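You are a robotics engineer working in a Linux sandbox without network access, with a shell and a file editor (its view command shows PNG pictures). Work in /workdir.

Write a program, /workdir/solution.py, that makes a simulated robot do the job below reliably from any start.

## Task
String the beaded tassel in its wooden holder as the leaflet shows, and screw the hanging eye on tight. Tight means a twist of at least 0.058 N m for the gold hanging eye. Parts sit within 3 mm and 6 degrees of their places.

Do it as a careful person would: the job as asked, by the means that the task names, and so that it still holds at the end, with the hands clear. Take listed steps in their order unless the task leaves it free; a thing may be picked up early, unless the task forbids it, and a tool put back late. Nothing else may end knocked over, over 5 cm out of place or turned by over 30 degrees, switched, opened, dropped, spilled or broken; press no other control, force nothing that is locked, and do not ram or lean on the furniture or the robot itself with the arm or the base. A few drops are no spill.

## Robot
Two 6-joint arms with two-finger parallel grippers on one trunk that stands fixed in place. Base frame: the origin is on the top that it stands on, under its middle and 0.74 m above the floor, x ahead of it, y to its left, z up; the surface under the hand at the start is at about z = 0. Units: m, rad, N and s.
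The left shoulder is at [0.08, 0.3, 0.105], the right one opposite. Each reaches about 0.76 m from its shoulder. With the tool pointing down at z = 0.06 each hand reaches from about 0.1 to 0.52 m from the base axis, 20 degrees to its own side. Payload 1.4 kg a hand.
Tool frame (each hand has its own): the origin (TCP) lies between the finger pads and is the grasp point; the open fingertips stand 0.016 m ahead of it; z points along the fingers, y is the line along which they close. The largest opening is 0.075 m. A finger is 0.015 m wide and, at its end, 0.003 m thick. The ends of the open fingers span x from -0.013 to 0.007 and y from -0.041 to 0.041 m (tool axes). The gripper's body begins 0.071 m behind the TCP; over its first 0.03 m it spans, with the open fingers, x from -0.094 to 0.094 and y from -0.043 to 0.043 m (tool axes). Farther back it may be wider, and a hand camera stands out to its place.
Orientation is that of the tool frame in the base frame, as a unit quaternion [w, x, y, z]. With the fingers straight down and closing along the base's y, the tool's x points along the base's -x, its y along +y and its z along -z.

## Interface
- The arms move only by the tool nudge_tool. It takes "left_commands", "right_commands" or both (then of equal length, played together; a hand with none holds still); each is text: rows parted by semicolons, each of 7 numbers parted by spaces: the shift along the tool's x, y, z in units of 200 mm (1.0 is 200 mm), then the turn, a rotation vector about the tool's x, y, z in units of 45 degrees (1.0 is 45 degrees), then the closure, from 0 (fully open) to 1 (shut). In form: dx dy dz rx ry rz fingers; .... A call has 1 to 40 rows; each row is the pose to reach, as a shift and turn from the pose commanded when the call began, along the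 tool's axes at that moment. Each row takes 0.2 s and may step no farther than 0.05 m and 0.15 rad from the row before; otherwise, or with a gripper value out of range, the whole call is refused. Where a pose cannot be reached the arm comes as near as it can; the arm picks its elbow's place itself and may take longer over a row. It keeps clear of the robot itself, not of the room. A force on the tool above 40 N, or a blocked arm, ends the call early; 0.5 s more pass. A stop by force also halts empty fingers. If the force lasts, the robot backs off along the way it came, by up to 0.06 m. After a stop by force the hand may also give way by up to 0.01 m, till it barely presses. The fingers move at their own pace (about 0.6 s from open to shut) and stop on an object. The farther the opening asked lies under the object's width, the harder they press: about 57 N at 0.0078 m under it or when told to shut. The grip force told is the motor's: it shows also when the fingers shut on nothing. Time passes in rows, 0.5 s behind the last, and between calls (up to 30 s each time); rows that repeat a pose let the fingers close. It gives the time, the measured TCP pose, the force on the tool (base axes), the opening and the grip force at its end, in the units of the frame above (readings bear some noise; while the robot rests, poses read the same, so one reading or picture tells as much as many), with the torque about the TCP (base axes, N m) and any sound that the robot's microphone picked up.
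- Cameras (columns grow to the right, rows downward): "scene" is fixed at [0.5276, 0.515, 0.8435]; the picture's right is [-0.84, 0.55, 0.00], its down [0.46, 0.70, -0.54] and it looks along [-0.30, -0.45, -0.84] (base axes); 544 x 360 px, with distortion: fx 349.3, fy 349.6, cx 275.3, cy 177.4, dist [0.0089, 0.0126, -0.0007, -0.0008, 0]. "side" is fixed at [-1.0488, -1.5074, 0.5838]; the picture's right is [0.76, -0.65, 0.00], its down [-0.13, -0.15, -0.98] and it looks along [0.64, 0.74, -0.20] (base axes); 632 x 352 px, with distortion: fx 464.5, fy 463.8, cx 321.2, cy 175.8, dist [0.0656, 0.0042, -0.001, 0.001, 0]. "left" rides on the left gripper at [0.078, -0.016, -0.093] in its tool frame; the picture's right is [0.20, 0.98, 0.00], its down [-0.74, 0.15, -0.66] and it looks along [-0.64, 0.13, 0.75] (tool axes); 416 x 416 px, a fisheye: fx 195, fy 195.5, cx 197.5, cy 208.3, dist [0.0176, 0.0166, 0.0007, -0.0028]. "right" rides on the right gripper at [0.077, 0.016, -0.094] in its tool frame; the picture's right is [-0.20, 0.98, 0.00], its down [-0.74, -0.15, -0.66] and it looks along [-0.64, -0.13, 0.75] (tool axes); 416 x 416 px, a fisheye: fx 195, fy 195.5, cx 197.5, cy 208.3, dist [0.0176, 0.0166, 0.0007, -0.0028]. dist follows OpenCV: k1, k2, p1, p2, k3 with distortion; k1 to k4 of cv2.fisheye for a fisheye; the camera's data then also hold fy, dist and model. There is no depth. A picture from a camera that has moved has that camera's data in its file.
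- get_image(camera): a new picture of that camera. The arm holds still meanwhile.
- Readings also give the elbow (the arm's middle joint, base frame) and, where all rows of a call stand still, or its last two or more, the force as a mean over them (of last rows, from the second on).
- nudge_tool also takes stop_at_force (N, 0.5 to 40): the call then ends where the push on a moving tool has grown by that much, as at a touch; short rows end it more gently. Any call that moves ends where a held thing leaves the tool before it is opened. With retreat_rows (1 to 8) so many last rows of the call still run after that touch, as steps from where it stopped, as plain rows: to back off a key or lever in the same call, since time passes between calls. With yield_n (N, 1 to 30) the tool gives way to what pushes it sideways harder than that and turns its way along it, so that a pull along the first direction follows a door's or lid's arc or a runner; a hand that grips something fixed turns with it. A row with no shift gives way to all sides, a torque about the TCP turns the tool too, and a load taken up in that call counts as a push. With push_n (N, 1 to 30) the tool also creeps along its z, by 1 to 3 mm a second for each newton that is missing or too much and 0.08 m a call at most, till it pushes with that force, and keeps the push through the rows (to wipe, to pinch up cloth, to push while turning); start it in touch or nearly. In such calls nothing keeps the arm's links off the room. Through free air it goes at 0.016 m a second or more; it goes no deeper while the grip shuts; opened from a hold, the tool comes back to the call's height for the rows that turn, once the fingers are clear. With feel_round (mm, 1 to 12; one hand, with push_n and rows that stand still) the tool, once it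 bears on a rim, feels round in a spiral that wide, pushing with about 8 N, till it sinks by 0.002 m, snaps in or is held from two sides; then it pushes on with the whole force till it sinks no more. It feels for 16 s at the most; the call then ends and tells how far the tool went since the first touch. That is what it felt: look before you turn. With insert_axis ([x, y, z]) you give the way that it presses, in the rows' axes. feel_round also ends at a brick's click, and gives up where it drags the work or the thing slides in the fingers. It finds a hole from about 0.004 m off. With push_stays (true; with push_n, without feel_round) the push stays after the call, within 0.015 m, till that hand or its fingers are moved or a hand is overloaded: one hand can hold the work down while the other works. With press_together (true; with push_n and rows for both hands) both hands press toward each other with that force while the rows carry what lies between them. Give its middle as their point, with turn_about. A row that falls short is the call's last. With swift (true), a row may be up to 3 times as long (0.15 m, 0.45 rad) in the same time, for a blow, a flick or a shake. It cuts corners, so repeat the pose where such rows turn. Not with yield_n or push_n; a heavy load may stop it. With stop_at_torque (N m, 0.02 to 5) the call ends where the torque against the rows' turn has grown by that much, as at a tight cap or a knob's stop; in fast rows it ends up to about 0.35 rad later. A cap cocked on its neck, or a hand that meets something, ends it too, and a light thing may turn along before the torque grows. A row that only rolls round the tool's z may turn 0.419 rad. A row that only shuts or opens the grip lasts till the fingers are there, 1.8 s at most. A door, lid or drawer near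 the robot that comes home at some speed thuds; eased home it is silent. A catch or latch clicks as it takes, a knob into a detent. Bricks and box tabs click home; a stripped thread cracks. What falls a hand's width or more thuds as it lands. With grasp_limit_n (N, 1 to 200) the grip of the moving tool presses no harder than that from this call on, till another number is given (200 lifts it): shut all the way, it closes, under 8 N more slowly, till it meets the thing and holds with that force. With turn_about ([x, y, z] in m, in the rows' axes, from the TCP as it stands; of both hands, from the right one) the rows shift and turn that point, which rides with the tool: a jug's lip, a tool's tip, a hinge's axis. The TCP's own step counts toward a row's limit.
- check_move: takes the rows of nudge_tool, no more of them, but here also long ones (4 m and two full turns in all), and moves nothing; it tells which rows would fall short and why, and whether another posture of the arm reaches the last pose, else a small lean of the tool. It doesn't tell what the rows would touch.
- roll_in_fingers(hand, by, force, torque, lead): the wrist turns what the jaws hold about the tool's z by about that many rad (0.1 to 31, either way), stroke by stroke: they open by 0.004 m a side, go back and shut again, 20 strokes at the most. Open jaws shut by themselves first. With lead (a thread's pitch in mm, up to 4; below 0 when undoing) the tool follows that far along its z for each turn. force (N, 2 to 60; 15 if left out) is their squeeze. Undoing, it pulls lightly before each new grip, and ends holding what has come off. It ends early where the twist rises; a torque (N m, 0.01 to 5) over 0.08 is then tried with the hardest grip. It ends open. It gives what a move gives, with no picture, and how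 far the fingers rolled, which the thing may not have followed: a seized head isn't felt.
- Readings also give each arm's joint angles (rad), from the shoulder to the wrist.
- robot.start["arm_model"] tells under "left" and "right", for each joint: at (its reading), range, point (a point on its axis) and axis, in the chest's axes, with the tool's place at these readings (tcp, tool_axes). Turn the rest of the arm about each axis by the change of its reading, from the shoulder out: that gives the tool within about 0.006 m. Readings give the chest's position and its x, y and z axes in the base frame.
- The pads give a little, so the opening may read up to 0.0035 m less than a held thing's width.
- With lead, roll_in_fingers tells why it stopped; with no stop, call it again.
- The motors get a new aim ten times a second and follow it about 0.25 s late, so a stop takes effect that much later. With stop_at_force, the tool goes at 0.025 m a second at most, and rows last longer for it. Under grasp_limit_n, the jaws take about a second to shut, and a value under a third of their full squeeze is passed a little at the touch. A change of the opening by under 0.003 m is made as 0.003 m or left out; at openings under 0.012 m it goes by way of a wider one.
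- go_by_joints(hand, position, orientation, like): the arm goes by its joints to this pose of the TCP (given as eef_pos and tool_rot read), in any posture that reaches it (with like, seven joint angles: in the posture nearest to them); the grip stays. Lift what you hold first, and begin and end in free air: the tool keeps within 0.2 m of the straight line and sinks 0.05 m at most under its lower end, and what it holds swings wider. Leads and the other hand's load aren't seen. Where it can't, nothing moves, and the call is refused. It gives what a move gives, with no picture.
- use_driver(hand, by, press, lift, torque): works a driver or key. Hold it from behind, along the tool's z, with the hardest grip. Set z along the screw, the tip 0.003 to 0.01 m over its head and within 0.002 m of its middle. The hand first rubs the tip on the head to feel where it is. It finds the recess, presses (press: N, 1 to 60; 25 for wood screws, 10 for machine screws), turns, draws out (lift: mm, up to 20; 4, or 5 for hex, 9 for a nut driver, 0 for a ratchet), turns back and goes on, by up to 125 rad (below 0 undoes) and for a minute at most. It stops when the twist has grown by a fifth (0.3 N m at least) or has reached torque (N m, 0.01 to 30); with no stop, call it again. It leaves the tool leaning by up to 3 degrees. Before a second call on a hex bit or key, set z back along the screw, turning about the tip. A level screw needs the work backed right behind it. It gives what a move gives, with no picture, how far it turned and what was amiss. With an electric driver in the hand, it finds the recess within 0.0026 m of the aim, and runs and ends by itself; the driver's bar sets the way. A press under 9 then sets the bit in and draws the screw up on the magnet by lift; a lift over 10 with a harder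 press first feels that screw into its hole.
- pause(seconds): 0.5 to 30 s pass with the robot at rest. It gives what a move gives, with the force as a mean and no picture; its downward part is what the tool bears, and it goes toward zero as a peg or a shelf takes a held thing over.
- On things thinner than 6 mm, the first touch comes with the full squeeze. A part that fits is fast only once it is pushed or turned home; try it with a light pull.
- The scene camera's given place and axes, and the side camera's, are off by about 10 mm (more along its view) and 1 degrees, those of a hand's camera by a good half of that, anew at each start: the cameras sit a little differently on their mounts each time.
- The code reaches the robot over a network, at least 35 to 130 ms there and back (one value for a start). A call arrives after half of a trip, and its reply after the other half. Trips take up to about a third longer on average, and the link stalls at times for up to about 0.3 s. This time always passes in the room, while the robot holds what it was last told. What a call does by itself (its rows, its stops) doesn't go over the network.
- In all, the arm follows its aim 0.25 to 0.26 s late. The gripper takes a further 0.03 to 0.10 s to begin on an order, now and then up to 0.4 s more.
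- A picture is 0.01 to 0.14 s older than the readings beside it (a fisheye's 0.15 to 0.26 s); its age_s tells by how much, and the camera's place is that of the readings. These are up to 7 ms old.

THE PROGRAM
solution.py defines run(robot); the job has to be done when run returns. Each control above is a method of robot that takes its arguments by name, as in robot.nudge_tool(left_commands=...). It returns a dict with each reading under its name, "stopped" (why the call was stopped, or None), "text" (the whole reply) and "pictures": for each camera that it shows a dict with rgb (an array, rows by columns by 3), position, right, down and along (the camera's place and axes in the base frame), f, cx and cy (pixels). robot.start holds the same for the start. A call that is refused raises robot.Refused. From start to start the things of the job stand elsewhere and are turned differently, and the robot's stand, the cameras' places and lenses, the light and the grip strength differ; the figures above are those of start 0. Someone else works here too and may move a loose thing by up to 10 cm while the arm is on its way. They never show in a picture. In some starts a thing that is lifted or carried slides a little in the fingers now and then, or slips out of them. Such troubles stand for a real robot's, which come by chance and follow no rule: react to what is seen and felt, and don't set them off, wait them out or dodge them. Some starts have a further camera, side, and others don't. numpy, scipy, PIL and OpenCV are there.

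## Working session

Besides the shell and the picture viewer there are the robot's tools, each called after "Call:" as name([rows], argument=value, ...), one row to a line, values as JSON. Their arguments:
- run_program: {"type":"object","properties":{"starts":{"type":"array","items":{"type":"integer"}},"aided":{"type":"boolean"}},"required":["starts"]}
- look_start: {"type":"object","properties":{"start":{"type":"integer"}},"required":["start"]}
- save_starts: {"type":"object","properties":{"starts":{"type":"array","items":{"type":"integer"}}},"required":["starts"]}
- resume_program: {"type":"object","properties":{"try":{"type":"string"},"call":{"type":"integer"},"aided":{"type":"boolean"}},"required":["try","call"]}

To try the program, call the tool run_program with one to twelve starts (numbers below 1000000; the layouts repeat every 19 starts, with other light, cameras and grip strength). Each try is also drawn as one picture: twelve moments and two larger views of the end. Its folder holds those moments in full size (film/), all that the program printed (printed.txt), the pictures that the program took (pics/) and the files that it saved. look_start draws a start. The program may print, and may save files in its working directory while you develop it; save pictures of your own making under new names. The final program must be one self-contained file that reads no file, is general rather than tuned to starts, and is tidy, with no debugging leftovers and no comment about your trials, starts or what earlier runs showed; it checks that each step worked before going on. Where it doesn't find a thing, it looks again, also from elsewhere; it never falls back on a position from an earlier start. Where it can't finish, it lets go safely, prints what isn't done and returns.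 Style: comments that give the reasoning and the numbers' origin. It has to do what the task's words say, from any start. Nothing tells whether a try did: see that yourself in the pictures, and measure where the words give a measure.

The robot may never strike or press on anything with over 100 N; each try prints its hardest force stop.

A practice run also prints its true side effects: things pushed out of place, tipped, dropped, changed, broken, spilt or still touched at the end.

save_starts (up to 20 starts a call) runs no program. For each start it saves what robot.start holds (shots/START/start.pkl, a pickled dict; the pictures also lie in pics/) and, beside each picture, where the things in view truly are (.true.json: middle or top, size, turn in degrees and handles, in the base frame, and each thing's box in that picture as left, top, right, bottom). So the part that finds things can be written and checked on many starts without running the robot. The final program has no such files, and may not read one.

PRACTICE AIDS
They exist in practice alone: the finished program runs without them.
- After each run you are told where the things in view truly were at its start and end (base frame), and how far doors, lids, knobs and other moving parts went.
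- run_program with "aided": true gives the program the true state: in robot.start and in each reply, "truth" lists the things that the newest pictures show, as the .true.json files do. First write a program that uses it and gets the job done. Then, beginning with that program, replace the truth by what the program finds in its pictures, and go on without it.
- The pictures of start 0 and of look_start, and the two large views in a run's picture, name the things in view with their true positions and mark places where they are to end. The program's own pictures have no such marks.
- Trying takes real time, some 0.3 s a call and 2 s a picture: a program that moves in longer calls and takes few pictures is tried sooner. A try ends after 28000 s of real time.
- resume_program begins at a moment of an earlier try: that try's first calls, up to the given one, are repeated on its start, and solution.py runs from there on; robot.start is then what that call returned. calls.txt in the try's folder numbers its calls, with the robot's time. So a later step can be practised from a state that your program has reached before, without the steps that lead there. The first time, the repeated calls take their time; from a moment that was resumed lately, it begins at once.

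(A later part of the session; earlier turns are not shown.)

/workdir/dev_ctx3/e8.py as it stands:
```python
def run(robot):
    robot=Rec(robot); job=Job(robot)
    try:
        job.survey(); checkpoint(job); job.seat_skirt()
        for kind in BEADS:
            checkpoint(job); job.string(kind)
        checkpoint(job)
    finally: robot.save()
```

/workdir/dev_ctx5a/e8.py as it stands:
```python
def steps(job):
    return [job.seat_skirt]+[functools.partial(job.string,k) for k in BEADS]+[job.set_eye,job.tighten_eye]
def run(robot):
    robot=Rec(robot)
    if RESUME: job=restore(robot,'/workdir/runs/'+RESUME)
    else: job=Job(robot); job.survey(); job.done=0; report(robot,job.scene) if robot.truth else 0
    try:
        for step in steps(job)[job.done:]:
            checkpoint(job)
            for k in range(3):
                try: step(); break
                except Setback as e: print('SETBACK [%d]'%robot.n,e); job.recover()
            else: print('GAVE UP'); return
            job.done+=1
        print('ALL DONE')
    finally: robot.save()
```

```bash
cd /workdir/dev; cat p7_job.py e8.py
```

```text
# ---------------------------------------------------------------- taking parts from the table

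# Postures (degrees) that keep the whole hand above the skirt's rod. Between them, the two hand cameras see each
# place within reach twice, and every joint turns, which the calibration needs.
SURVEY = np.array([[-30, -15, 85, 80, 90, 50], [-10, -15, 85, 80, 105, -40], [20, -10, 85, 80, 105, -100],
                   [40, -20, 90, 80, 90, 0], [50, -20, 90, 80, 75, 50], [20, -5, 80, 80, 75, 100]]) * DEG
PARK = np.array([-10, -20, 85, 75, 90, 0]) * DEG
HOVER = 45 * MM
HEADINGS = np.arange(-180, 180, 10) * DEG
ROD_GRIP = np.array([-2, 0, 8]) * MM  # the middle of the pads
GRIP = 20  # N: ample for parts of some tens of grams


@dataclass
class Load:
    kind: Kind
    pose: Pose  # in the tool's axes
    lying: bool  # how it was on the table
    width: float  # the gap that it leaves between the fingers


def grid(*axes):
    return (values.ravel() for values in np.meshgrid(*axes))


def grasp_pose(kind, pose, heading, lean):
    """The tool's pose that has a part between the middles of the pads. The poses and headings may be arrays."""
    at, axes = pose.at, tool_axes(heading, lean)
    if kind is SKIRT:  # by its rod, clear of the head
        return Pose(at + 72 * MM * pose.axes[..., 2] - axes @ ROD_GRIP, axes)
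    # The tips reach 7 mm under the part's middle, or nearly to the table. A pad's middle line runs 21 degrees
    # off the tool's z, from the middle of the tip.
    under = min(7 * MM, at[..., 2].min() - 0.7 * MM)
    corner = 5.4 * MM * abs(math.sin(lean))
    back = (under - corner) / math.cos(lean - 21 * DEG) * np.array([math.sin(21 * DEG), 0, math.cos(21 * DEG)])
    return Pose(at - axes @ (np.array([0.6, 0, 16]) * MM - back), axes)


def tool_poses(load, at, axes):
    """The tool's poses that bring the load to these places and axes."""
    axes = axes @ load.axes.T
    return Pose(at - axes @ load.at, axes)


def best_lean(lying):
    """A part that lies has to be turned up by 90 degrees, and the wrist turns best short of level."""
    return (-10 if lying else 20) * DEG


def opening(kind):
    return 30 * MM if kind is SKIRT else 2 * kind.radius + 18 * MM


def run_ahead(free):
    """For each heading, for how many steps clockwise from it the way is free."""
    return np.cumprod([np.roll(free, k) for k in range(13)], axis=0).sum(0) - 1


def fuse(evidence):
    """The three vectors that agree best with the evidence. What disagrees with the rest counts less and less."""
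    rates = np.array([np.kron(unknowns, np.eye(3)) for unknowns, _, _ in evidence])
    values = np.array([value for _, value, _ in evidence])
    weights, trust = np.linalg.inv([spread for _, _, spread in evidence]), np.ones(len(evidence))
    for _ in range(8):
        weighted = np.swapaxes(rates, 1, 2) @ weights * trust[:, None, None]
        solution = np.linalg.solve((weighted @ rates).sum(0), apply(weighted, values).sum(0))
        misses = values - rates @ solution
        trust = 1 / (1 + (misses * apply(weights, misses)).sum(1) / 6)
    return solution.reshape(3, 3)


class Job:
    def __init__(self, robot):
        self.robot = robot  #D
        self.hands = left, right = Hand(robot, "left"), Hand(robot, "right")
        left.other, right.other = right, left
        self.scene = Scene(self.hands)
        self.planner = Planner(self.scene)
        self.holder = self.skirt = None
        self.strung, self.eye_on = [], False

    def survey(self):
        for hand in self.hands:
            # Straight up first, as the skirt may stand close by. Higher up the wrist has to lean outward.
            start = hand.tool
            hand.drive([hand.solve(Pose(start.at + rise * UP, about(-Y, 4 * (rise - 0.02)) @ start.axes))
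                        for rise in np.arange(1, 8) * 0.02])
            hand.sweep([PARK])
        for hand in self.hands:
            for posture in SURVEY:
                hand.sweep([posture])
                view = hand.look()
                self.scene.find_fingertips(view)
                self.scene.note(view, 40 * MM)
            hand.sweep([PARK])
        for gate in (25, 12):
            self.scene.calibrate(4)
            self.scene.regroup(gate * MM)
        self.scene.calibrate()
        self.scene.find_leaflet()
        self.holder = self.find(HOLDER)

    def watch(self, hand, expected=None):
        """Take a picture and learn from it. Returns the things that it shows."""
        things = self.scene.note(hand.look(), expected=expected)
        self.scene.calibrate()
        return things

    def make_way(self, hand):
        if length(hand.links - PARK) > 0.2:
            self.planner.travel(hand, [PARK])

    def find(self, kind):
        """A part of this kind. If the map has none, both cameras go over the table again, then lower and closer."""
        x, y = grid([0.2, 0.32, 0.44], np.arange(-0.4, 0.55, 0.15))
        lookouts = [(hand, [posture]) for hand in self.hands for posture in SURVEY]
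        for spot in np.column_stack([x, y, np.full(len(x), 0.1)]):
            hand = self.hands[int(spot[1] < 0)]
            axes = tool_axes(bearing(spot - hand.arm.base) + np.array([0, -40, 40]) * DEG, 25 * DEG)
            lookouts.append((hand, hand.solve(Pose(spot, axes))))
        for hand, postures in lookouts:
            if self.scene.standing(kind):
                return self.scene.standing(kind)[0]
            self.make_way(hand.other)
            hand.grip(OPEN)
            room = self.planner.clearance(hand, np.array(postures), OPEN, other=hand.other.links)
            if self.planner.travel(hand, postures, np.where(room > ROOM, -room, np.inf)) is not None:
                self.watch(hand)
        raise Setback(f"the {kind.name} is nowhere to be seen")

    @property
    def top(self):
        """The top of the last part on the rod, above the skirt's origin."""
        return SKIRT_TOP + sum(2 * kind.height for kind in self.strung)

    def goal(self, kind):
        """Where a part's origin is when it is about to go in or on, and where it is let go."""
        if kind is SKIRT:
            seated = np.array([*self.holder.pose.at[:2], SEAT + SKIRT.height])
            return seated + 60 * MM * UP, seated
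        tip = self.skirt([0, 0, ROD_TIP])
        if kind is EYE:
            return tip + 19 * MM * UP, tip
        return tip + (kind.height + 13 * MM) * UP, tip - min(30 * MM, ROD_TIP - self.top - kind.height) * UP

    def deliveries(self, hand, kind, load, gap):
        """The cost of each way to turn about the tassel's axis when bringing a load there, and the postures."""
        above, below = (hand.solve(tool_poses(load, at, about(UP, HEADINGS))) for at in self.goal(kind))
        room = np.minimum(*(self.planner.clearance(hand, links, gap, (self.planner, self.holder), floor=False)
                            for links in (above, below)))
        cost = abs(above[:, 4] - math.pi / 2) + 0.5 * abs(above[:, 5]) + 4 * np.maximum(0.15 - hand.slack(above), 0)
        return np.where(room > 10 * MM, cost, np.inf), above

    def reach(self, hand, poses, gap, without=()):
        """The cost of going straight down to each of these poses at the table."""
        low, high = hand.solve(poses), hand.solve(poses.shifted(HOVER * UP))
        room = np.minimum(*(self.planner.clearance(hand, links, gap, without, floor=False) for links in (low, high)))
        cost = (0.5 * abs(low[:, 4] - math.pi / 2) + 0.3 * abs(low[:, 5]) + 100 * np.maximum(15 * MM - room, 0)
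                + 4 * np.maximum(0.2 - np.minimum(hand.slack(low), hand.slack(high)), 0))
        return np.where(room > 4 * MM, cost, np.inf)

    def onward(self, hand, kind, lean, lying):
        """The cost of delivering a part that was taken with this lean; 10 if that cannot be done."""
        pose = Pose(kind.rise(lying) * UP, table_axes(0.0, lying))
        load = grasp_pose(kind, pose, 0.0, lean).inverse() @ pose
        return min(self.deliveries(hand, kind, load, opening(kind))[0].min(), 10)

    def grasps(self, thing):
        """Ways to take a part, the best first: (cost, hand, heading, lean). From 10 on, it cannot be delivered so.
        Where it is not known how the part rests, the best way is that which lets the camera look straight down."""
        found, kind, lying = [], thing.kind, thing.pose.lying
        along = lying and (thing.certain or kind not in BEADS)
        headings = bearing(thing.pose.axes[:, 2]) + np.array([0, math.pi]) if along else HEADINGS
        for hand, lean in itertools.product(self.hands, np.arange(-25, 46, 5) * DEG):
            cost = self.reach(hand, grasp_pose(kind, thing.pose, headings, lean), opening(kind), [thing])
            if np.isinf(cost).all():
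                continue
            if thing.certain or kind not in BEADS:
                onward = np.full(len(cost), self.onward(hand, kind, lean, lying))
                if lying and kind not in EITHER_WAY:
                    onward[1] = 10  # its top has to point away from the camera
                cost += onward + abs(lean - best_lean(lying))
            else:
                cost += 4 * abs(lean + 15 * DEG)
            found += [(cost[k], hand, headings[k], lean) for k in np.flatnonzero(np.isfinite(cost))]
        return sorted(found, key=lambda grasp: grasp[0])

    def hover(self, thing, shunned):
        """Bring the best hand above a part. Returns the hand with its heading and lean. Failed ones join `shunned`."""
        tries = 0
        for cost, hand, heading, lean in self.grasps(thing):
            if tries == 8 or any(other is hand and abs(wrap(there - heading)) + abs(leaned - lean) < 12 * DEG
                                 for other, there, leaned in shunned):
                continue
            self.make_way(hand.other)
            low = grasp_pose(thing.kind, thing.pose, heading, lean)
            # Beside an arm's foot the robot declines some postures. The command leads the hand by 8 mm or so.
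            foot = min((each.arm.base - low.at for each in self.hands), key=length) * (1, 1, 0)
            if hand.accepts(hand.solve(low.shifted(8 * MM * unit(foot)))):
                say(thing.kind.name, hand.name, 'cost %.2f heading %.0f lean %.0f' % (cost, heading / DEG, lean / DEG), thing.pose.at / MM, 'lying' * int(thing.pose.lying), '?' * int(not thing.certain))  #D
                hand.grip(opening(thing.kind))
                if self.planner.travel(hand, [hand.solve(low.shifted(HOVER * UP))]) is not None:
                    return hand, heading, lean
                tries += 1
            shunned.append((hand, heading, lean))
        thing.gone = thing.worth < 1  # a doubtful sighting in an awkward place is likely to be something else
        raise Setback(f"there is no way to the {thing.kind.name}")

    def pick(self, kind):
        """Take a part from the table, and return the hand that has it."""
        shunned = []
        for _ in range(8):
            thing = self.find(kind)
            hand, heading, lean = self.hover(thing, shunned)
            if thing not in self.watch(hand, thing):
                say('  not seen', thing.worth)  #D
                thing.gone, shunned = True, []
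                continue
            seen = thing.sightings[-1].on_table()
            turned = seen.lying and seen.axes[:, 2] @ thing.pose.axes[:, 2] < 0.8 and kind not in EITHER_WAY
            if turned or not thing.certain:
                say('  examined', 'lying %.0f' % (bearing(seen.axes[:, 2]) / DEG) if seen.lying else 'upright', thing.sightings[-1].worth, tr(self.robot, kind, seen.at))  #D
                thing.pose, thing.certain, shunned = seen, True, []
                continue
            if seen.lying:
                heading += wrap(2 * (bearing(seen.axes[:, 2]) - heading)) / 2
            if kind in EITHER_WAY or not seen.lying:
                seen.axes = table_axes(heading, seen.lying)
            if self.take(hand, thing, seen, grasp_pose(kind, seen, heading, lean)):
                return hand
            shunned.append((hand, heading, lean))
        raise Setback(f"the {kind.name} could not be taken")

    def take(self, hand, thing, seen, goal):
        """Go down round a part, close the fingers and lift it. Returns whether they have it."""
        kind = thing.kind
        if self.planner.clearance(hand, hand.solve(goal)[None], hand.gap, [thing], floor=False)[0] < 0:
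            say('  crowded')  #D
            return False  # the last picture has shown something new beside it
        hand.move(goal.shifted(7 * MM * UP))
        hand.home_in(0 * UP, goal, 1 * MM)  # on the table the fingertips would stick
        miss = hand.move(goal, 0.003, free=False)
        if length(miss) < 7 * MM:
            hand.grip(0, 200 if kind is SKIRT else GRIP)  # the skirt would swing about a light pinch on its rod
        thing.gone = True
        width = 3 * MM if kind is SKIRT else 2 * kind.radius
        say('  seen-map', (seen.at - thing.pose.at) / MM, 'miss', miss / MM, hand.force, 'gap', hand.gap / MM)  #D
        if abs(hand.gap - width) > min(0.5 * width, 3.5 * MM):
            hand.grip(opening(kind))
            hand.shift(HOVER * UP)
            self.scene.tumbled(kind)
            self.watch(hand)
            return False
        hand.load = Load(kind, hand.tool.inverse() @ seen, seen.lying, hand.gap)
        hand.shift((60 * MM if kind is SKIRT else HOVER) * UP)
        self.check_load(hand)
        return True

    def check_load(self, hand):
        """Look how the load lies in the fingers, and follow it if it has slid down or swung about the pads."""
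        view, tool, load = hand.look(), hand.tool, hand.load
        was = tool @ load.pose
        fit = view.fit(load.kind.shape, was, 3 * MM, 2 * DEG)
        say('   load [%d] %.2f/%.2f' % (view.n, fit.support, fit.seen), (fit.pose.at - was.at) / MM, 'gap %.1f' % ((hand.gap - load.width) / MM), tr(self.robot, load.kind, tool.at), 'expected', was.at / MM)  #D
        if load.kind is SKIRT and (fit.support < 0.7 or length(fit.pose.at - was.at) > 5 * MM):
            pads = Pose(tool(ROD_GRIP))
            poses = [pads @ Pose(np.zeros(3), about(tool.axes[:, 1], swing)) @ pads.inverse() @ was.shifted(-slide * was.axes[:, 2])
                       for slide, swing in zip(*grid(np.arange(0, 80, 10) * MM, np.arange(-18, 19, 6) * DEG))]
            fit = max((view.fit(SKIRT.shape, guess, 3 * MM, 2 * DEG, (7, 4, 2)) for guess in poses),
                      key=lambda fit: fit.support)
            say('   slid %.2f/%.2f' % (fit.support, fit.seen), (fit.pose.at - was.at) / MM, fit.pose.axes[:2, 2] / DEG)  #D
            if fit.support > 0.6:
                load.pose = tool.inverse() @ fit.pose

    def put_down(self, hand):
        """Put the load down where, and turned so that, a hand can take it anew and deliver it."""
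        kind, lying, gap = hand.load.kind, hand.load.lying, opening(hand.load.kind)
        x, y, heading = grid(np.arange(0.2, 0.41, 0.04), np.arange(-0.3, 0.35, 0.04), HEADINGS[::2])
< truncated lines 279-369 >
...ad = view.fit(hand.load.kind.shape, tool @ hand.load.pose, 3 * MM, 2 * DEG)
            view.blockers.append((load.pose, hand.load.kind.shape))
            fixed = view.fit(shape, guess, 5 * MM, 1.5 * DEG)
            learn((1, 0, foreign), load, point)
            learn((0, 1, foreign), fixed, spot)
            say('    [%d] %s load %.2f/%.2f' % (view.n, looker.name[0], load.support, load.seen), tool.local(load.pose.at) / MM, 'fixed %.2f/%.2f' % (fixed.support, fixed.seen), fixed.pose(spot) / MM, 'd', (fixed.pose(spot) - load.pose(point)) / MM)  #D
        if not any(unknowns[1] for unknowns, _, _ in evidence[3:]):
            raise Setback(f"neither camera sees where the {hand.load.kind.name} goes")
        held, target, _ = fuse(evidence)
        say('   way', (target - held) / MM, 'slid', (hand.tool.local(held) - hand.load.pose(point)) / MM, tr(self.robot, hand.load.kind, hand.tool.at))  #D
        return hand.tool.local(held), target

    def insert(self, hand, shape, guess, spot, standoff, depth):
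        """Centre the load's foot at the standoff above a spot, and lower it by the depth past it.
        Returns where the spot is then from the foot."""
        foot, height, axes = -hand.load.kind.height * UP, None, hand.tool.axes
        for attempt in range(6):
            held, target = self.compare(hand, foot, shape, guess, spot)
            # Only the first pictures, from higher up, show the spot's height well.
            height = target[2] = target[2] if height is None else height
            goal = Pose(target + standoff * UP, axes)
            way = goal.at - hand.tool(held)
            if length(way[:2]) < 0.9 * MM and attempt:
                break
            if abs(way[2]) > 3 * MM or length(way[:2]) > 3 * MM:
                hand.move(goal.shifted(-axes @ held), 0.004)
            hand.home_in(held, goal)
        short = hand.shift((height - depth - hand.tool(held)[2]) * UP, 0.002, free=False)
        held, target = self.compare(hand, foot, shape, guess, spot)
        way = target - hand.tool(held)
        say('   inserted', short / MM, hand.force, way / MM)  #D
        return way

    def seat_skirt(self):
        hand = self.fetch(SKIRT)
        self.observe(hand.other, self.holder.pose.at + 0.04 * UP)
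        with contextlib.suppress(Dropped):  # it may have dropped into its place
            way = self.insert(hand, HOLDER.shape, self.holder.pose, (RIM - HOLDER.height) * UP, 13 * MM, 11 * MM)
            if way[2] < 5 * MM or length(way[:2]) > 6 * MM:
                raise Setback("the skirt caught on the holder's rim")
            hand.shift((way[2] - RIM + SEAT - 2 * MM) * UP, 0.004, free=False)
        hand.grip(opening(SKIRT))
        hand.back_off(0.05, 0.02)
        self.skirt = Pose(self.goal(SKIRT)[1])
        if not self.inspect():
            raise Setback("the skirt does not stand in the holder")
        self.planner.built = placed(SKIRT.balls, self.skirt)
        del self.scene.kinds[SKIRT]

    def inspect(self):
        """Whether a camera sees the newest part in its place."""
        supports, newest = [], [self.stack()[-2 if self.strung and not self.eye_on else -1]]
        for hand in self.hands:
            view = hand.look()
            fit = view.fit(self.stack(), self.tip, 5 * MM, 1.5 * DEG)
            last = view.fit(newest, fit.pose, 1.5 * MM, 0.5 * DEG, (4, 3, 2))
            supports.append(last.support * (last.seen > 0.3) * (fit.support > 0.5))
            nx = (BEADS + [EYE])[min(len(self.strung), 7)]; neg = view.fit([p.raised(self.top - ROD_TIP + nx.height) for p in nx.shape], fit.pose, 1.5 * MM, 0.5 * DEG, (3, 2))  #D
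            say('   inspect [%d] %s %s %.2f/%.2f last %.2f/%.2f neg %.2f/%.2f' % (view.n, hand.name[0], (self.strung or [SKIRT])[-1].name.replace(' ', '_'), fit.support, fit.seen, last.support, last.seen, neg.support, neg.seen), (fit.pose.at - self.tip.at) / MM, fit.pose.axes[:2, 2] / DEG, tr(self.robot, (self.strung or [SKIRT])[-1], self.skirt.at))  #D
        return max(supports) > 0.45

    def string(self, kind):
        hand = self.fetch(kind)
        self.observe(hand.other, self.tip.at)
        with contextlib.suppress(Dropped):  # it may have dropped into its place
            way = self.insert(hand, self.stack(), self.tip, 0 * UP, 7 * MM, 11 * MM)
            if way[2] < 6 * MM or length(way[:2]) > 4 * MM:
                raise Setback(f"the {kind.name} missed the rod")
            # Down as far as the gripper clears the rod's tip; the bead slides the rest of the way.
            hand.shift((way[2] - min(60 * MM, ROD_TIP - self.top - 2 * MM)) * UP, 0.004, free=False)
        hand.grip(opening(kind))
        hand.back_off(0.04, 0.03)
        ball = (0, 0, (self.top + kind.height) / MM, kind.radius / MM)
        self.strung.append(kind)
        if not self.inspect():
            self.strung.pop()
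            raise Setback(f"the {kind.name} is not on the rod")
        self.planner.built = np.vstack([self.planner.built, placed([ball], self.skirt)])
        if kind not in BEADS[len(self.strung):]:
            del self.scene.kinds[kind]

    def recover(self, kind):
        """After a setback a load goes straight up. Empty hands open, rise and look what has become of the part."""
        if kind and not any(hand.load for hand in self.hands):
            self.scene.tumbled(kind)
        for hand in self.hands:
            with contextlib.suppress(Setback):
                if not hand.load:
                    hand.grip(OPEN)
                if length(hand.links - PARK) > 0.2:
                    hand.shift(25 * MM * UP)
                    if not hand.load:
                        self.watch(hand)

    # ------------------------------------------------------------ the hanging eye

    def set_eye(self):
        """Set the eye on the rod's end, and try with a light pull whether the thread has taken it."""
        hand = self.fetch(EYE)
        self.observe(hand.other, self.tip.at)
        missed = False
        with contextlib.suppress(Setback):  # in doubt it is let go here: a caught eye would drag the tassel along
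            way = self.insert(hand, self.stack(), self.tip, 0 * UP, 8 * MM, 7 * MM)
            low = hand.tool
            hand.shift(20 * MM * UP, 0.004, free=False)
            rise = hand.tool.at - low.at
            held, target = self.compare(hand, -EYE.height * UP, self.stack(), self.tip.shifted(rise / 2), 0 * UP)
            missed = (way - target + hand.tool(held))[2] > 6 * MM
            say('  pull', rise / MM, 'way', way / MM, 'then', (target - hand.tool(held)) / MM)  #D
            if not missed:
                hand.move(low.shifted(-1 * MM * UP), 0.004, free=False)
        if missed:
            raise Setback("the eye missed the rod's end")
        hand.grip(50 * MM)
        state(self.robot, hand, 'eye set')  #D
        hand.back_off(0.04, 0.02)
        self.eye_on = True
        if not self.inspect():
            self.eye_on = False
            raise Setback("the eye is not on the rod")
        self.planner.built = np.vstack([self.planner.built, placed(EYE.balls, self.tip.shifted(2 * MM * UP))])
        del self.scene.kinds[EYE]

    def plan_screwing(self):
        """Who holds the skirt from which side, so that the other hand has the longest stroke; the best first."""
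        plans, own = [], (self.planner, self.holder)
        for holder in self.hands:
            turner = holder.other
            holds = holder.solve(tool_poses(SKIRT_GRIP, self.skirt([0, 0, HOLD_HEIGHT]), about(UP, HEADINGS)))
            arc = turner.solve(tool_poses(EYE_GRIP, self.tip.at, about(UP, HEADINGS)))
            room = self.planner.clearance(holder, holds, 60 * MM, own)
            for k in np.flatnonzero((room > 0) & (holder.slack(holds) > 0.1)):
                clear = self.planner.clearance(turner, arc, 50 * MM, own, holds[k])
                steps = run_ahead((clear > 15 * MM) & (turner.slack(arc) > 0.12))
                start = HEADINGS[steps.argmax()]
                end = start - steps.max() * 10 * DEG
                apart = min(abs(wrap(np.array([start, end]) - HEADINGS[k])).min(), 80 * DEG)
                if steps.max() > 3:
                    cost = 0.5 * abs(holds[k, 4] - math.pi / 2) - 3 * (start - end) - apart
                    plans.append((cost, holder, HEADINGS[k], start, end))
        return sorted(plans, key=lambda plan: plan[0])

    def hold_skirt(self, hand, heading):
        """Close a hand on the skirt just above the cup. Returns whether it got there."""
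        def grasp(holder):
            return tool_poses(SKIRT_GRIP, holder(0 * UP) + (self.skirt.at[2] + HOLD_HEIGHT - HOLDER.height) * UP, about(UP, heading))

        self.make_way(hand.other)
        hand.grip(60 * MM)
        holder = self.holder.pose
        if self.planner.travel(hand, [hand.solve(grasp(holder).shifted(0.02 * UP - 0.045 * level(heading)))]) is None:
            return False
        for attempt in range(5):
            fit = hand.look().fit(HOLDER.shape, holder, 4 * MM, 1.5 * DEG)
            if fit.support > 0.5:
                holder = Pose(fit.pose([0, 0, 0.04]) - 0.04 * UP, holder.axes)
            way = grasp(holder).at - hand.tool.at
            say('   hold %.2f/%.2f' % (fit.support, fit.seen), way / MM, hand.force)  #D
            if length(way) > 4 * MM:
                hand.move(grasp(holder), 0.006)
            elif length(way[:2]) > 1 * MM:
                hand.home_in(0 * UP, grasp(holder), 0.6 * MM, 0.5)
            else:
                break
        if length(way) < 6 * MM:
            hand.grip(0, 40)
        say('   gap', hand.gap / MM)  #D
        if 23 * MM < hand.gap < 35 * MM:
            return True
        hand.grip(60 * MM)
        hand.back_off(0.045, 0.02)
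        return False

    def twist(self):
        """The torque that the hands put on the tassel against each other, about its axis."""
        return [hand.torque[2] + np.cross(hand.tool.at - self.skirt.at, hand.force)[2] for hand in self.hands]

    def tighten_eye(self):
        for cost, holder, heading, start, end in self.plan_screwing()[:6]:
            say('  plan', holder.name, cost, heading / DEG, start / DEG, end / DEG)  #D
            if self.hold_skirt(holder, heading):
                break
        else:
            raise Setback("no hand can hold the skirt")
        hand = holder.other
        stroke = Stroke(hand, EYE_GRIP, start, end, self.tip.at)
        hand.grip(50 * MM)
        if self.planner.travel(hand, [hand.solve(stroke.pose(start, 45 * MM))]) is None:
            raise Setback("there is no way to the eye")
        stroke.sight(0, self.stack())
        stroke.guesses = stroke.tops.copy()
        hand.move(stroke.pose(start, EYE_RISE))
        stroke.rehearse(self.stack(), EYE_RISE)
        checkpoint(self)  #D
        force, stiff, sign = 20, 0, 1 if hand.name == "right" else -1
        for count in range(50):
            stroke.sight(0, self.stack())
            hand.home_in(0 * UP, stroke.pose(start, EYE_RISE), 0.8 * MM, 0.7)
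            hand.grip(0, force)
            if hand.gap < 12 * MM:
                raise Setback("the eye is not on the rod")
            twists = []
            marks = np.linspace(start, end, 2 if force == 20 else 7)
            for here, there in zip(marks, marks[1:]):
                stroke.turn(here, there, EYE_RISE - 1.5 * MM, free=False)
                twists.append(sign * np.diff(self.twist())[0] / 2)
                if twists[-1] > 0.24:
                    break
            gap = hand.gap
            hand.grip(36 * MM)
            state(self.robot, hand, 'stroke %d' % count, (np.round(twists, 2), 'open %.2f' % (sign * np.diff(self.twist())[0] / 2), gap, (stroke.tops[0] * 1e3).round(1)))  #D
            stiff = stiff + 1 if np.median(twists[-3:]) > 0.13 else 0
            if twists[-1] > 0.24 or stiff == 3:
                break
            if twists[-1] > 0.07:
                force = 200
            stroke.turn(there, start, EYE_RISE)
        else:
            raise Setback("the eye does not get tight")
        hand.grip(50 * MM)
        hand.shift(45 * MM * UP)
        self.make_way(hand)
        holder.grip(60 * MM)
        holder.back_off(0.045, 0.02)
        self.make_way(holder)


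EYE_RISE = 1.5 * MM  # of the grip above the rod's tip: the pads have the eye's barrel, and clear the bead under it
EYE_GRIP = Pose(np.array([0.5, 0, 9]) * MM, tool_axes(0.0, 65 * DEG).T)
HOLD_HEIGHT = 12 * MM
SKIRT_GRIP = Pose(np.array([-1, 0, 8]) * MM, tool_axes(math.pi, -60 * DEG).T)


class Stroke:
    """A hand's arc about the tassel's axis, clockwise from start to end. The arm's calibration changes by some mm
    along it, so the hand's own camera notes where the rod's tip seems to be at both ends and halfway."""

    def __init__(self, hand, grip, start, end, tip):
        self.hand, self.grip, self.start, self.end = hand, grip, start, end
        self.marks, self.tops, self.guesses = np.linspace(start, end, 3), np.tile(tip, (3, 1)), np.tile(tip, (3, 1))

    def pose(self, yaw, rise):
        tip = np.power.outer(yaw, [2, 1, 0]) @ np.polyfit(self.marks, self.tops, 2)
        return tool_poses(self.grip, tip + rise * UP, about(UP, yaw))

    def turn(self, here, there, rise, free=True):
        yaws = np.linspace(here, there, int(abs(there - here) / (7 * DEG)) + 2)[1:]
        self.hand.drive(self.hand.solve(self.pose(yaws, rise)), free=free)

    def sight(self, mark, stack):
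        fit = self.hand.look().fit(stack, Pose(self.guesses[mark]), 5 * MM, 2 * DEG)
        say('   sight %d %.2f/%.2f' % (mark, fit.support, fit.seen), (fit.pose.at - self.tops[mark]) / MM, fit.pose.axes[:2, 2] / DEG) if fit.support < 0.7 or length(fit.pose.at - self.tops[mark]) > 2 * MM else 0  #D
        if fit.support > 0.5:
            self.tops[mark] = fit.pose.at

    def rehearse(self, stack, rise):
        """Go along the arc and back without touching anything."""
        for mark, yaw in enumerate(self.marks):
            if mark:
                self.tops[mark:] = self.guesses[mark:] = self.tops[mark - 1]
                self.turn(self.marks[mark - 1], yaw, rise)
            self.sight(mark, stack)
        self.guesses = self.tops.copy()
        self.turn(self.end, self.start, rise)


def steps(job):
    return [(SKIRT,job.seat_skirt)]+[(k,functools.partial(job.string,k)) for k in BEADS]+[(EYE,job.set_eye),(None,job.tighten_eye)]
def run(robot):
    robot=Rec(robot)
    if RESUME: job=restore(robot,'/workdir/runs/'+RESUME)
    else: job=Job(robot); job.survey(); job.done=0; report(robot,job.scene) if robot.truth else 0
    try:
        for kind,step in steps(job)[job.done:]:
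            checkpoint(job)
            for k in range(5):
                try: step(); break
                except Setback as e: print('SETBACK [%d]'%robot.n,str(e)[:90]); job.recover(kind)
            else: print('GAVE UP'); return
            job.done+=1
        print('ALL DONE')
    finally: robot.save()
```

```bash
cd /workdir/dev; sed -n 275,372p p7_job.py
```

```text
    def put_down(self, hand):
        """Put the load down where, and turned so that, a hand can take it anew and deliver it."""
        kind, lying, gap = hand.load.kind, hand.load.lying, opening(hand.load.kind)
        x, y, heading = grid(np.arange(0.2, 0.41, 0.04), np.arange(-0.3, 0.35, 0.04), HEADINGS[::2])
        at, axes = np.column_stack([x, y, np.full(len(x), kind.rise(lying))]), table_axes(heading, lying)
        puts = tool_poses(hand.load.pose, at, axes)
        cost = self.reach(hand, puts, gap) + length(at - hand.tool.at)
        fine = np.isfinite(cost)
        if fine.any():
            places = Pose(at[fine], axes[fine])
            cost[fine] += np.min([self.reach(taker, grasp_pose(kind, places, heading[fine], lean), gap)
                                  + self.onward(taker, kind, lean, lying) for taker in self.hands
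                                  for lean in best_lean(lying) + np.array([0, 10]) * DEG], axis=0)
        self.make_way(hand.other)
        k = self.planner.travel(hand, hand.solve(puts.shifted(HOVER * UP)), cost)
        if k is None:
            raise Setback(f"there is no place to put the {kind.name} down")
        say('  relay', at[k], heading[k] / DEG, cost[k])  #D
        put = Pose(puts.at[k], puts.axes[k])
        hand.move(put.shifted(8 * MM * UP))
        hand.move(put.shifted(-1 * MM * UP), 0.003, free=False)
        hand.grip(gap)
        self.scene.things.append(Thing(kind, Pose(at[k], axes[k])))
        hand.move(put.shifted(HOVER * UP))
        self.watch(hand, self.scene.things[-1])

    def fetch(self, kind):
        """Bring a part above its place, by way of the table if it needs another hand or grip. Returns the hand."""
        for _ in range(4):
            hand = next((hand for hand in self.hands if hand.load), None) or self.pick(kind)
            cost, above = self.deliveries(hand, kind, hand.load.pose, hand.gap)
            self.make_way(hand.other)
            if self.planner.travel(hand, above, cost) is not None:
                self.check_load(hand)
                return hand
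            self.put_down(hand)
        raise Setback(f"no hand can bring the {kind.name} to the holder")

    # ------------------------------------------------------------ stringing

    def stack(self):
        """The strung parts and the rod above them, with the origin at the rod's tip."""
        pieces, height = [], SKIRT_TOP - ROD_TIP
        for kind in self.strung:
            pieces += [piece.raised(height + kind.height) for piece in kind.shape]
            height += 2 * kind.height
        # The eye's barrel goes from 3 mm above the tip to 2 mm under it as it is screwed on.
        return pieces + [EYE.shape[0].raised(0.5 * MM) if self.eye_on else rod(self.top).raised(-ROD_TIP)]

    @property
    def tip(self):
        return self.skirt.shifted(ROD_TIP * UP)

    def observe(self, watcher, target):
        """Post a hand where its camera sees the target at right angles to the other's."""
        heading, lean, back = grid(HEADINGS, np.array([35, 45, 55]) * DEG, [0.09, 0.11, 0.14, 0.18])
        axes = tool_axes(heading, lean)
        links = watcher.solve(Pose(target + back[:, None] * unit(axes @ watcher.mount.at) + 0.015 * UP, axes))
        room = self.planner.clearance(watcher, links, OPEN, other=watcher.other.links)
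        across = abs(np.sin(heading - bearing(target - watcher.other.tool(watcher.other.mount.at))))
        cost = 10 * back - 2 * across + 0.3 * abs(links[:, 4] - math.pi / 2) + abs(lean - 45 * DEG)
        watcher.grip(OPEN)
        k = self.planner.travel(watcher, links, np.where(room > 25 * MM, cost, np.inf), tries=8)
        say('  watcher', k is not None and '%.0f %.0f %.2f across %.2f' % (heading[k] / DEG, lean[k] / DEG, back[k], across[k]))  #D

    def compare(self, hand, point, shape, guess, spot):
        """From both cameras: where a point of the load lies in the tool's axes, and where a spot on something else is.

        The unknowns are those two places and the offset between the two arms' calibrations. Each piece of evidence
        tells the sum of some of them, with a covariance.
        """
        # The load lies where it was taken, to 1 mm or so, unless it has slid down in the fingers.
        evidence = [((1, 0, 0), (hand.tool @ hand.load.pose)(point), np.diag([1.2 * MM, 1.2 * MM, 2.5 * MM]) ** 2),
                    ((0, 1, 0), guess(spot), np.eye(3) * (20 * MM) ** 2),
                    ((0, 0, 1), np.zeros(3), np.eye(3) * (5 * MM) ** 2)]

        def learn(unknowns, fit, part, origin=0):
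            if fit.support > 0.5:
                # Along the line of sight only the apparent size tells, which blur and shade falsify by some per cent.
                sight = fit.pose(part) - view.camera.at
                spread = fit.spread_at(part) + np.outer(sight, sight) * 0.03 ** 2 + np.eye(3) * (0.25 * MM) ** 2
                evidence.append((unknowns, fit.pose(part) - origin, spread))
            return fit.support > 0.5

        for looker in (hand, hand.other):
            view, tool, foreign = looker.look(), hand.tool, int(looker is not hand)
            if foreign:
                own, (_, pieces) = view.blockers
                view.blockers = [own]
                fingers = view.fit(fingertips(hand.gap), tool, 3.5 * MM, 1 * DEG)
                if learn((0, 0, 1), fingers, 10 * MM * UP, tool(10 * MM * UP)):
                    tool = fingers.pose
                view.blockers.append((tool, pieces))
                say('    fingers %.2f/%.2f' % (fingers.support, fingers.seen), (tool.at - hand.tool.at) / MM, end='')  #D
            load = view.fit(hand.load.kind.shape, tool @ hand.load.pose, 3 * MM, 2 * DEG)
            view.blockers.append((load.pose, hand.load.kind.shape))
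            fixed = view.fit(shape, guess, 5 * MM, 1.5 * DEG)
            learn((1, 0, foreign), load, point)
```

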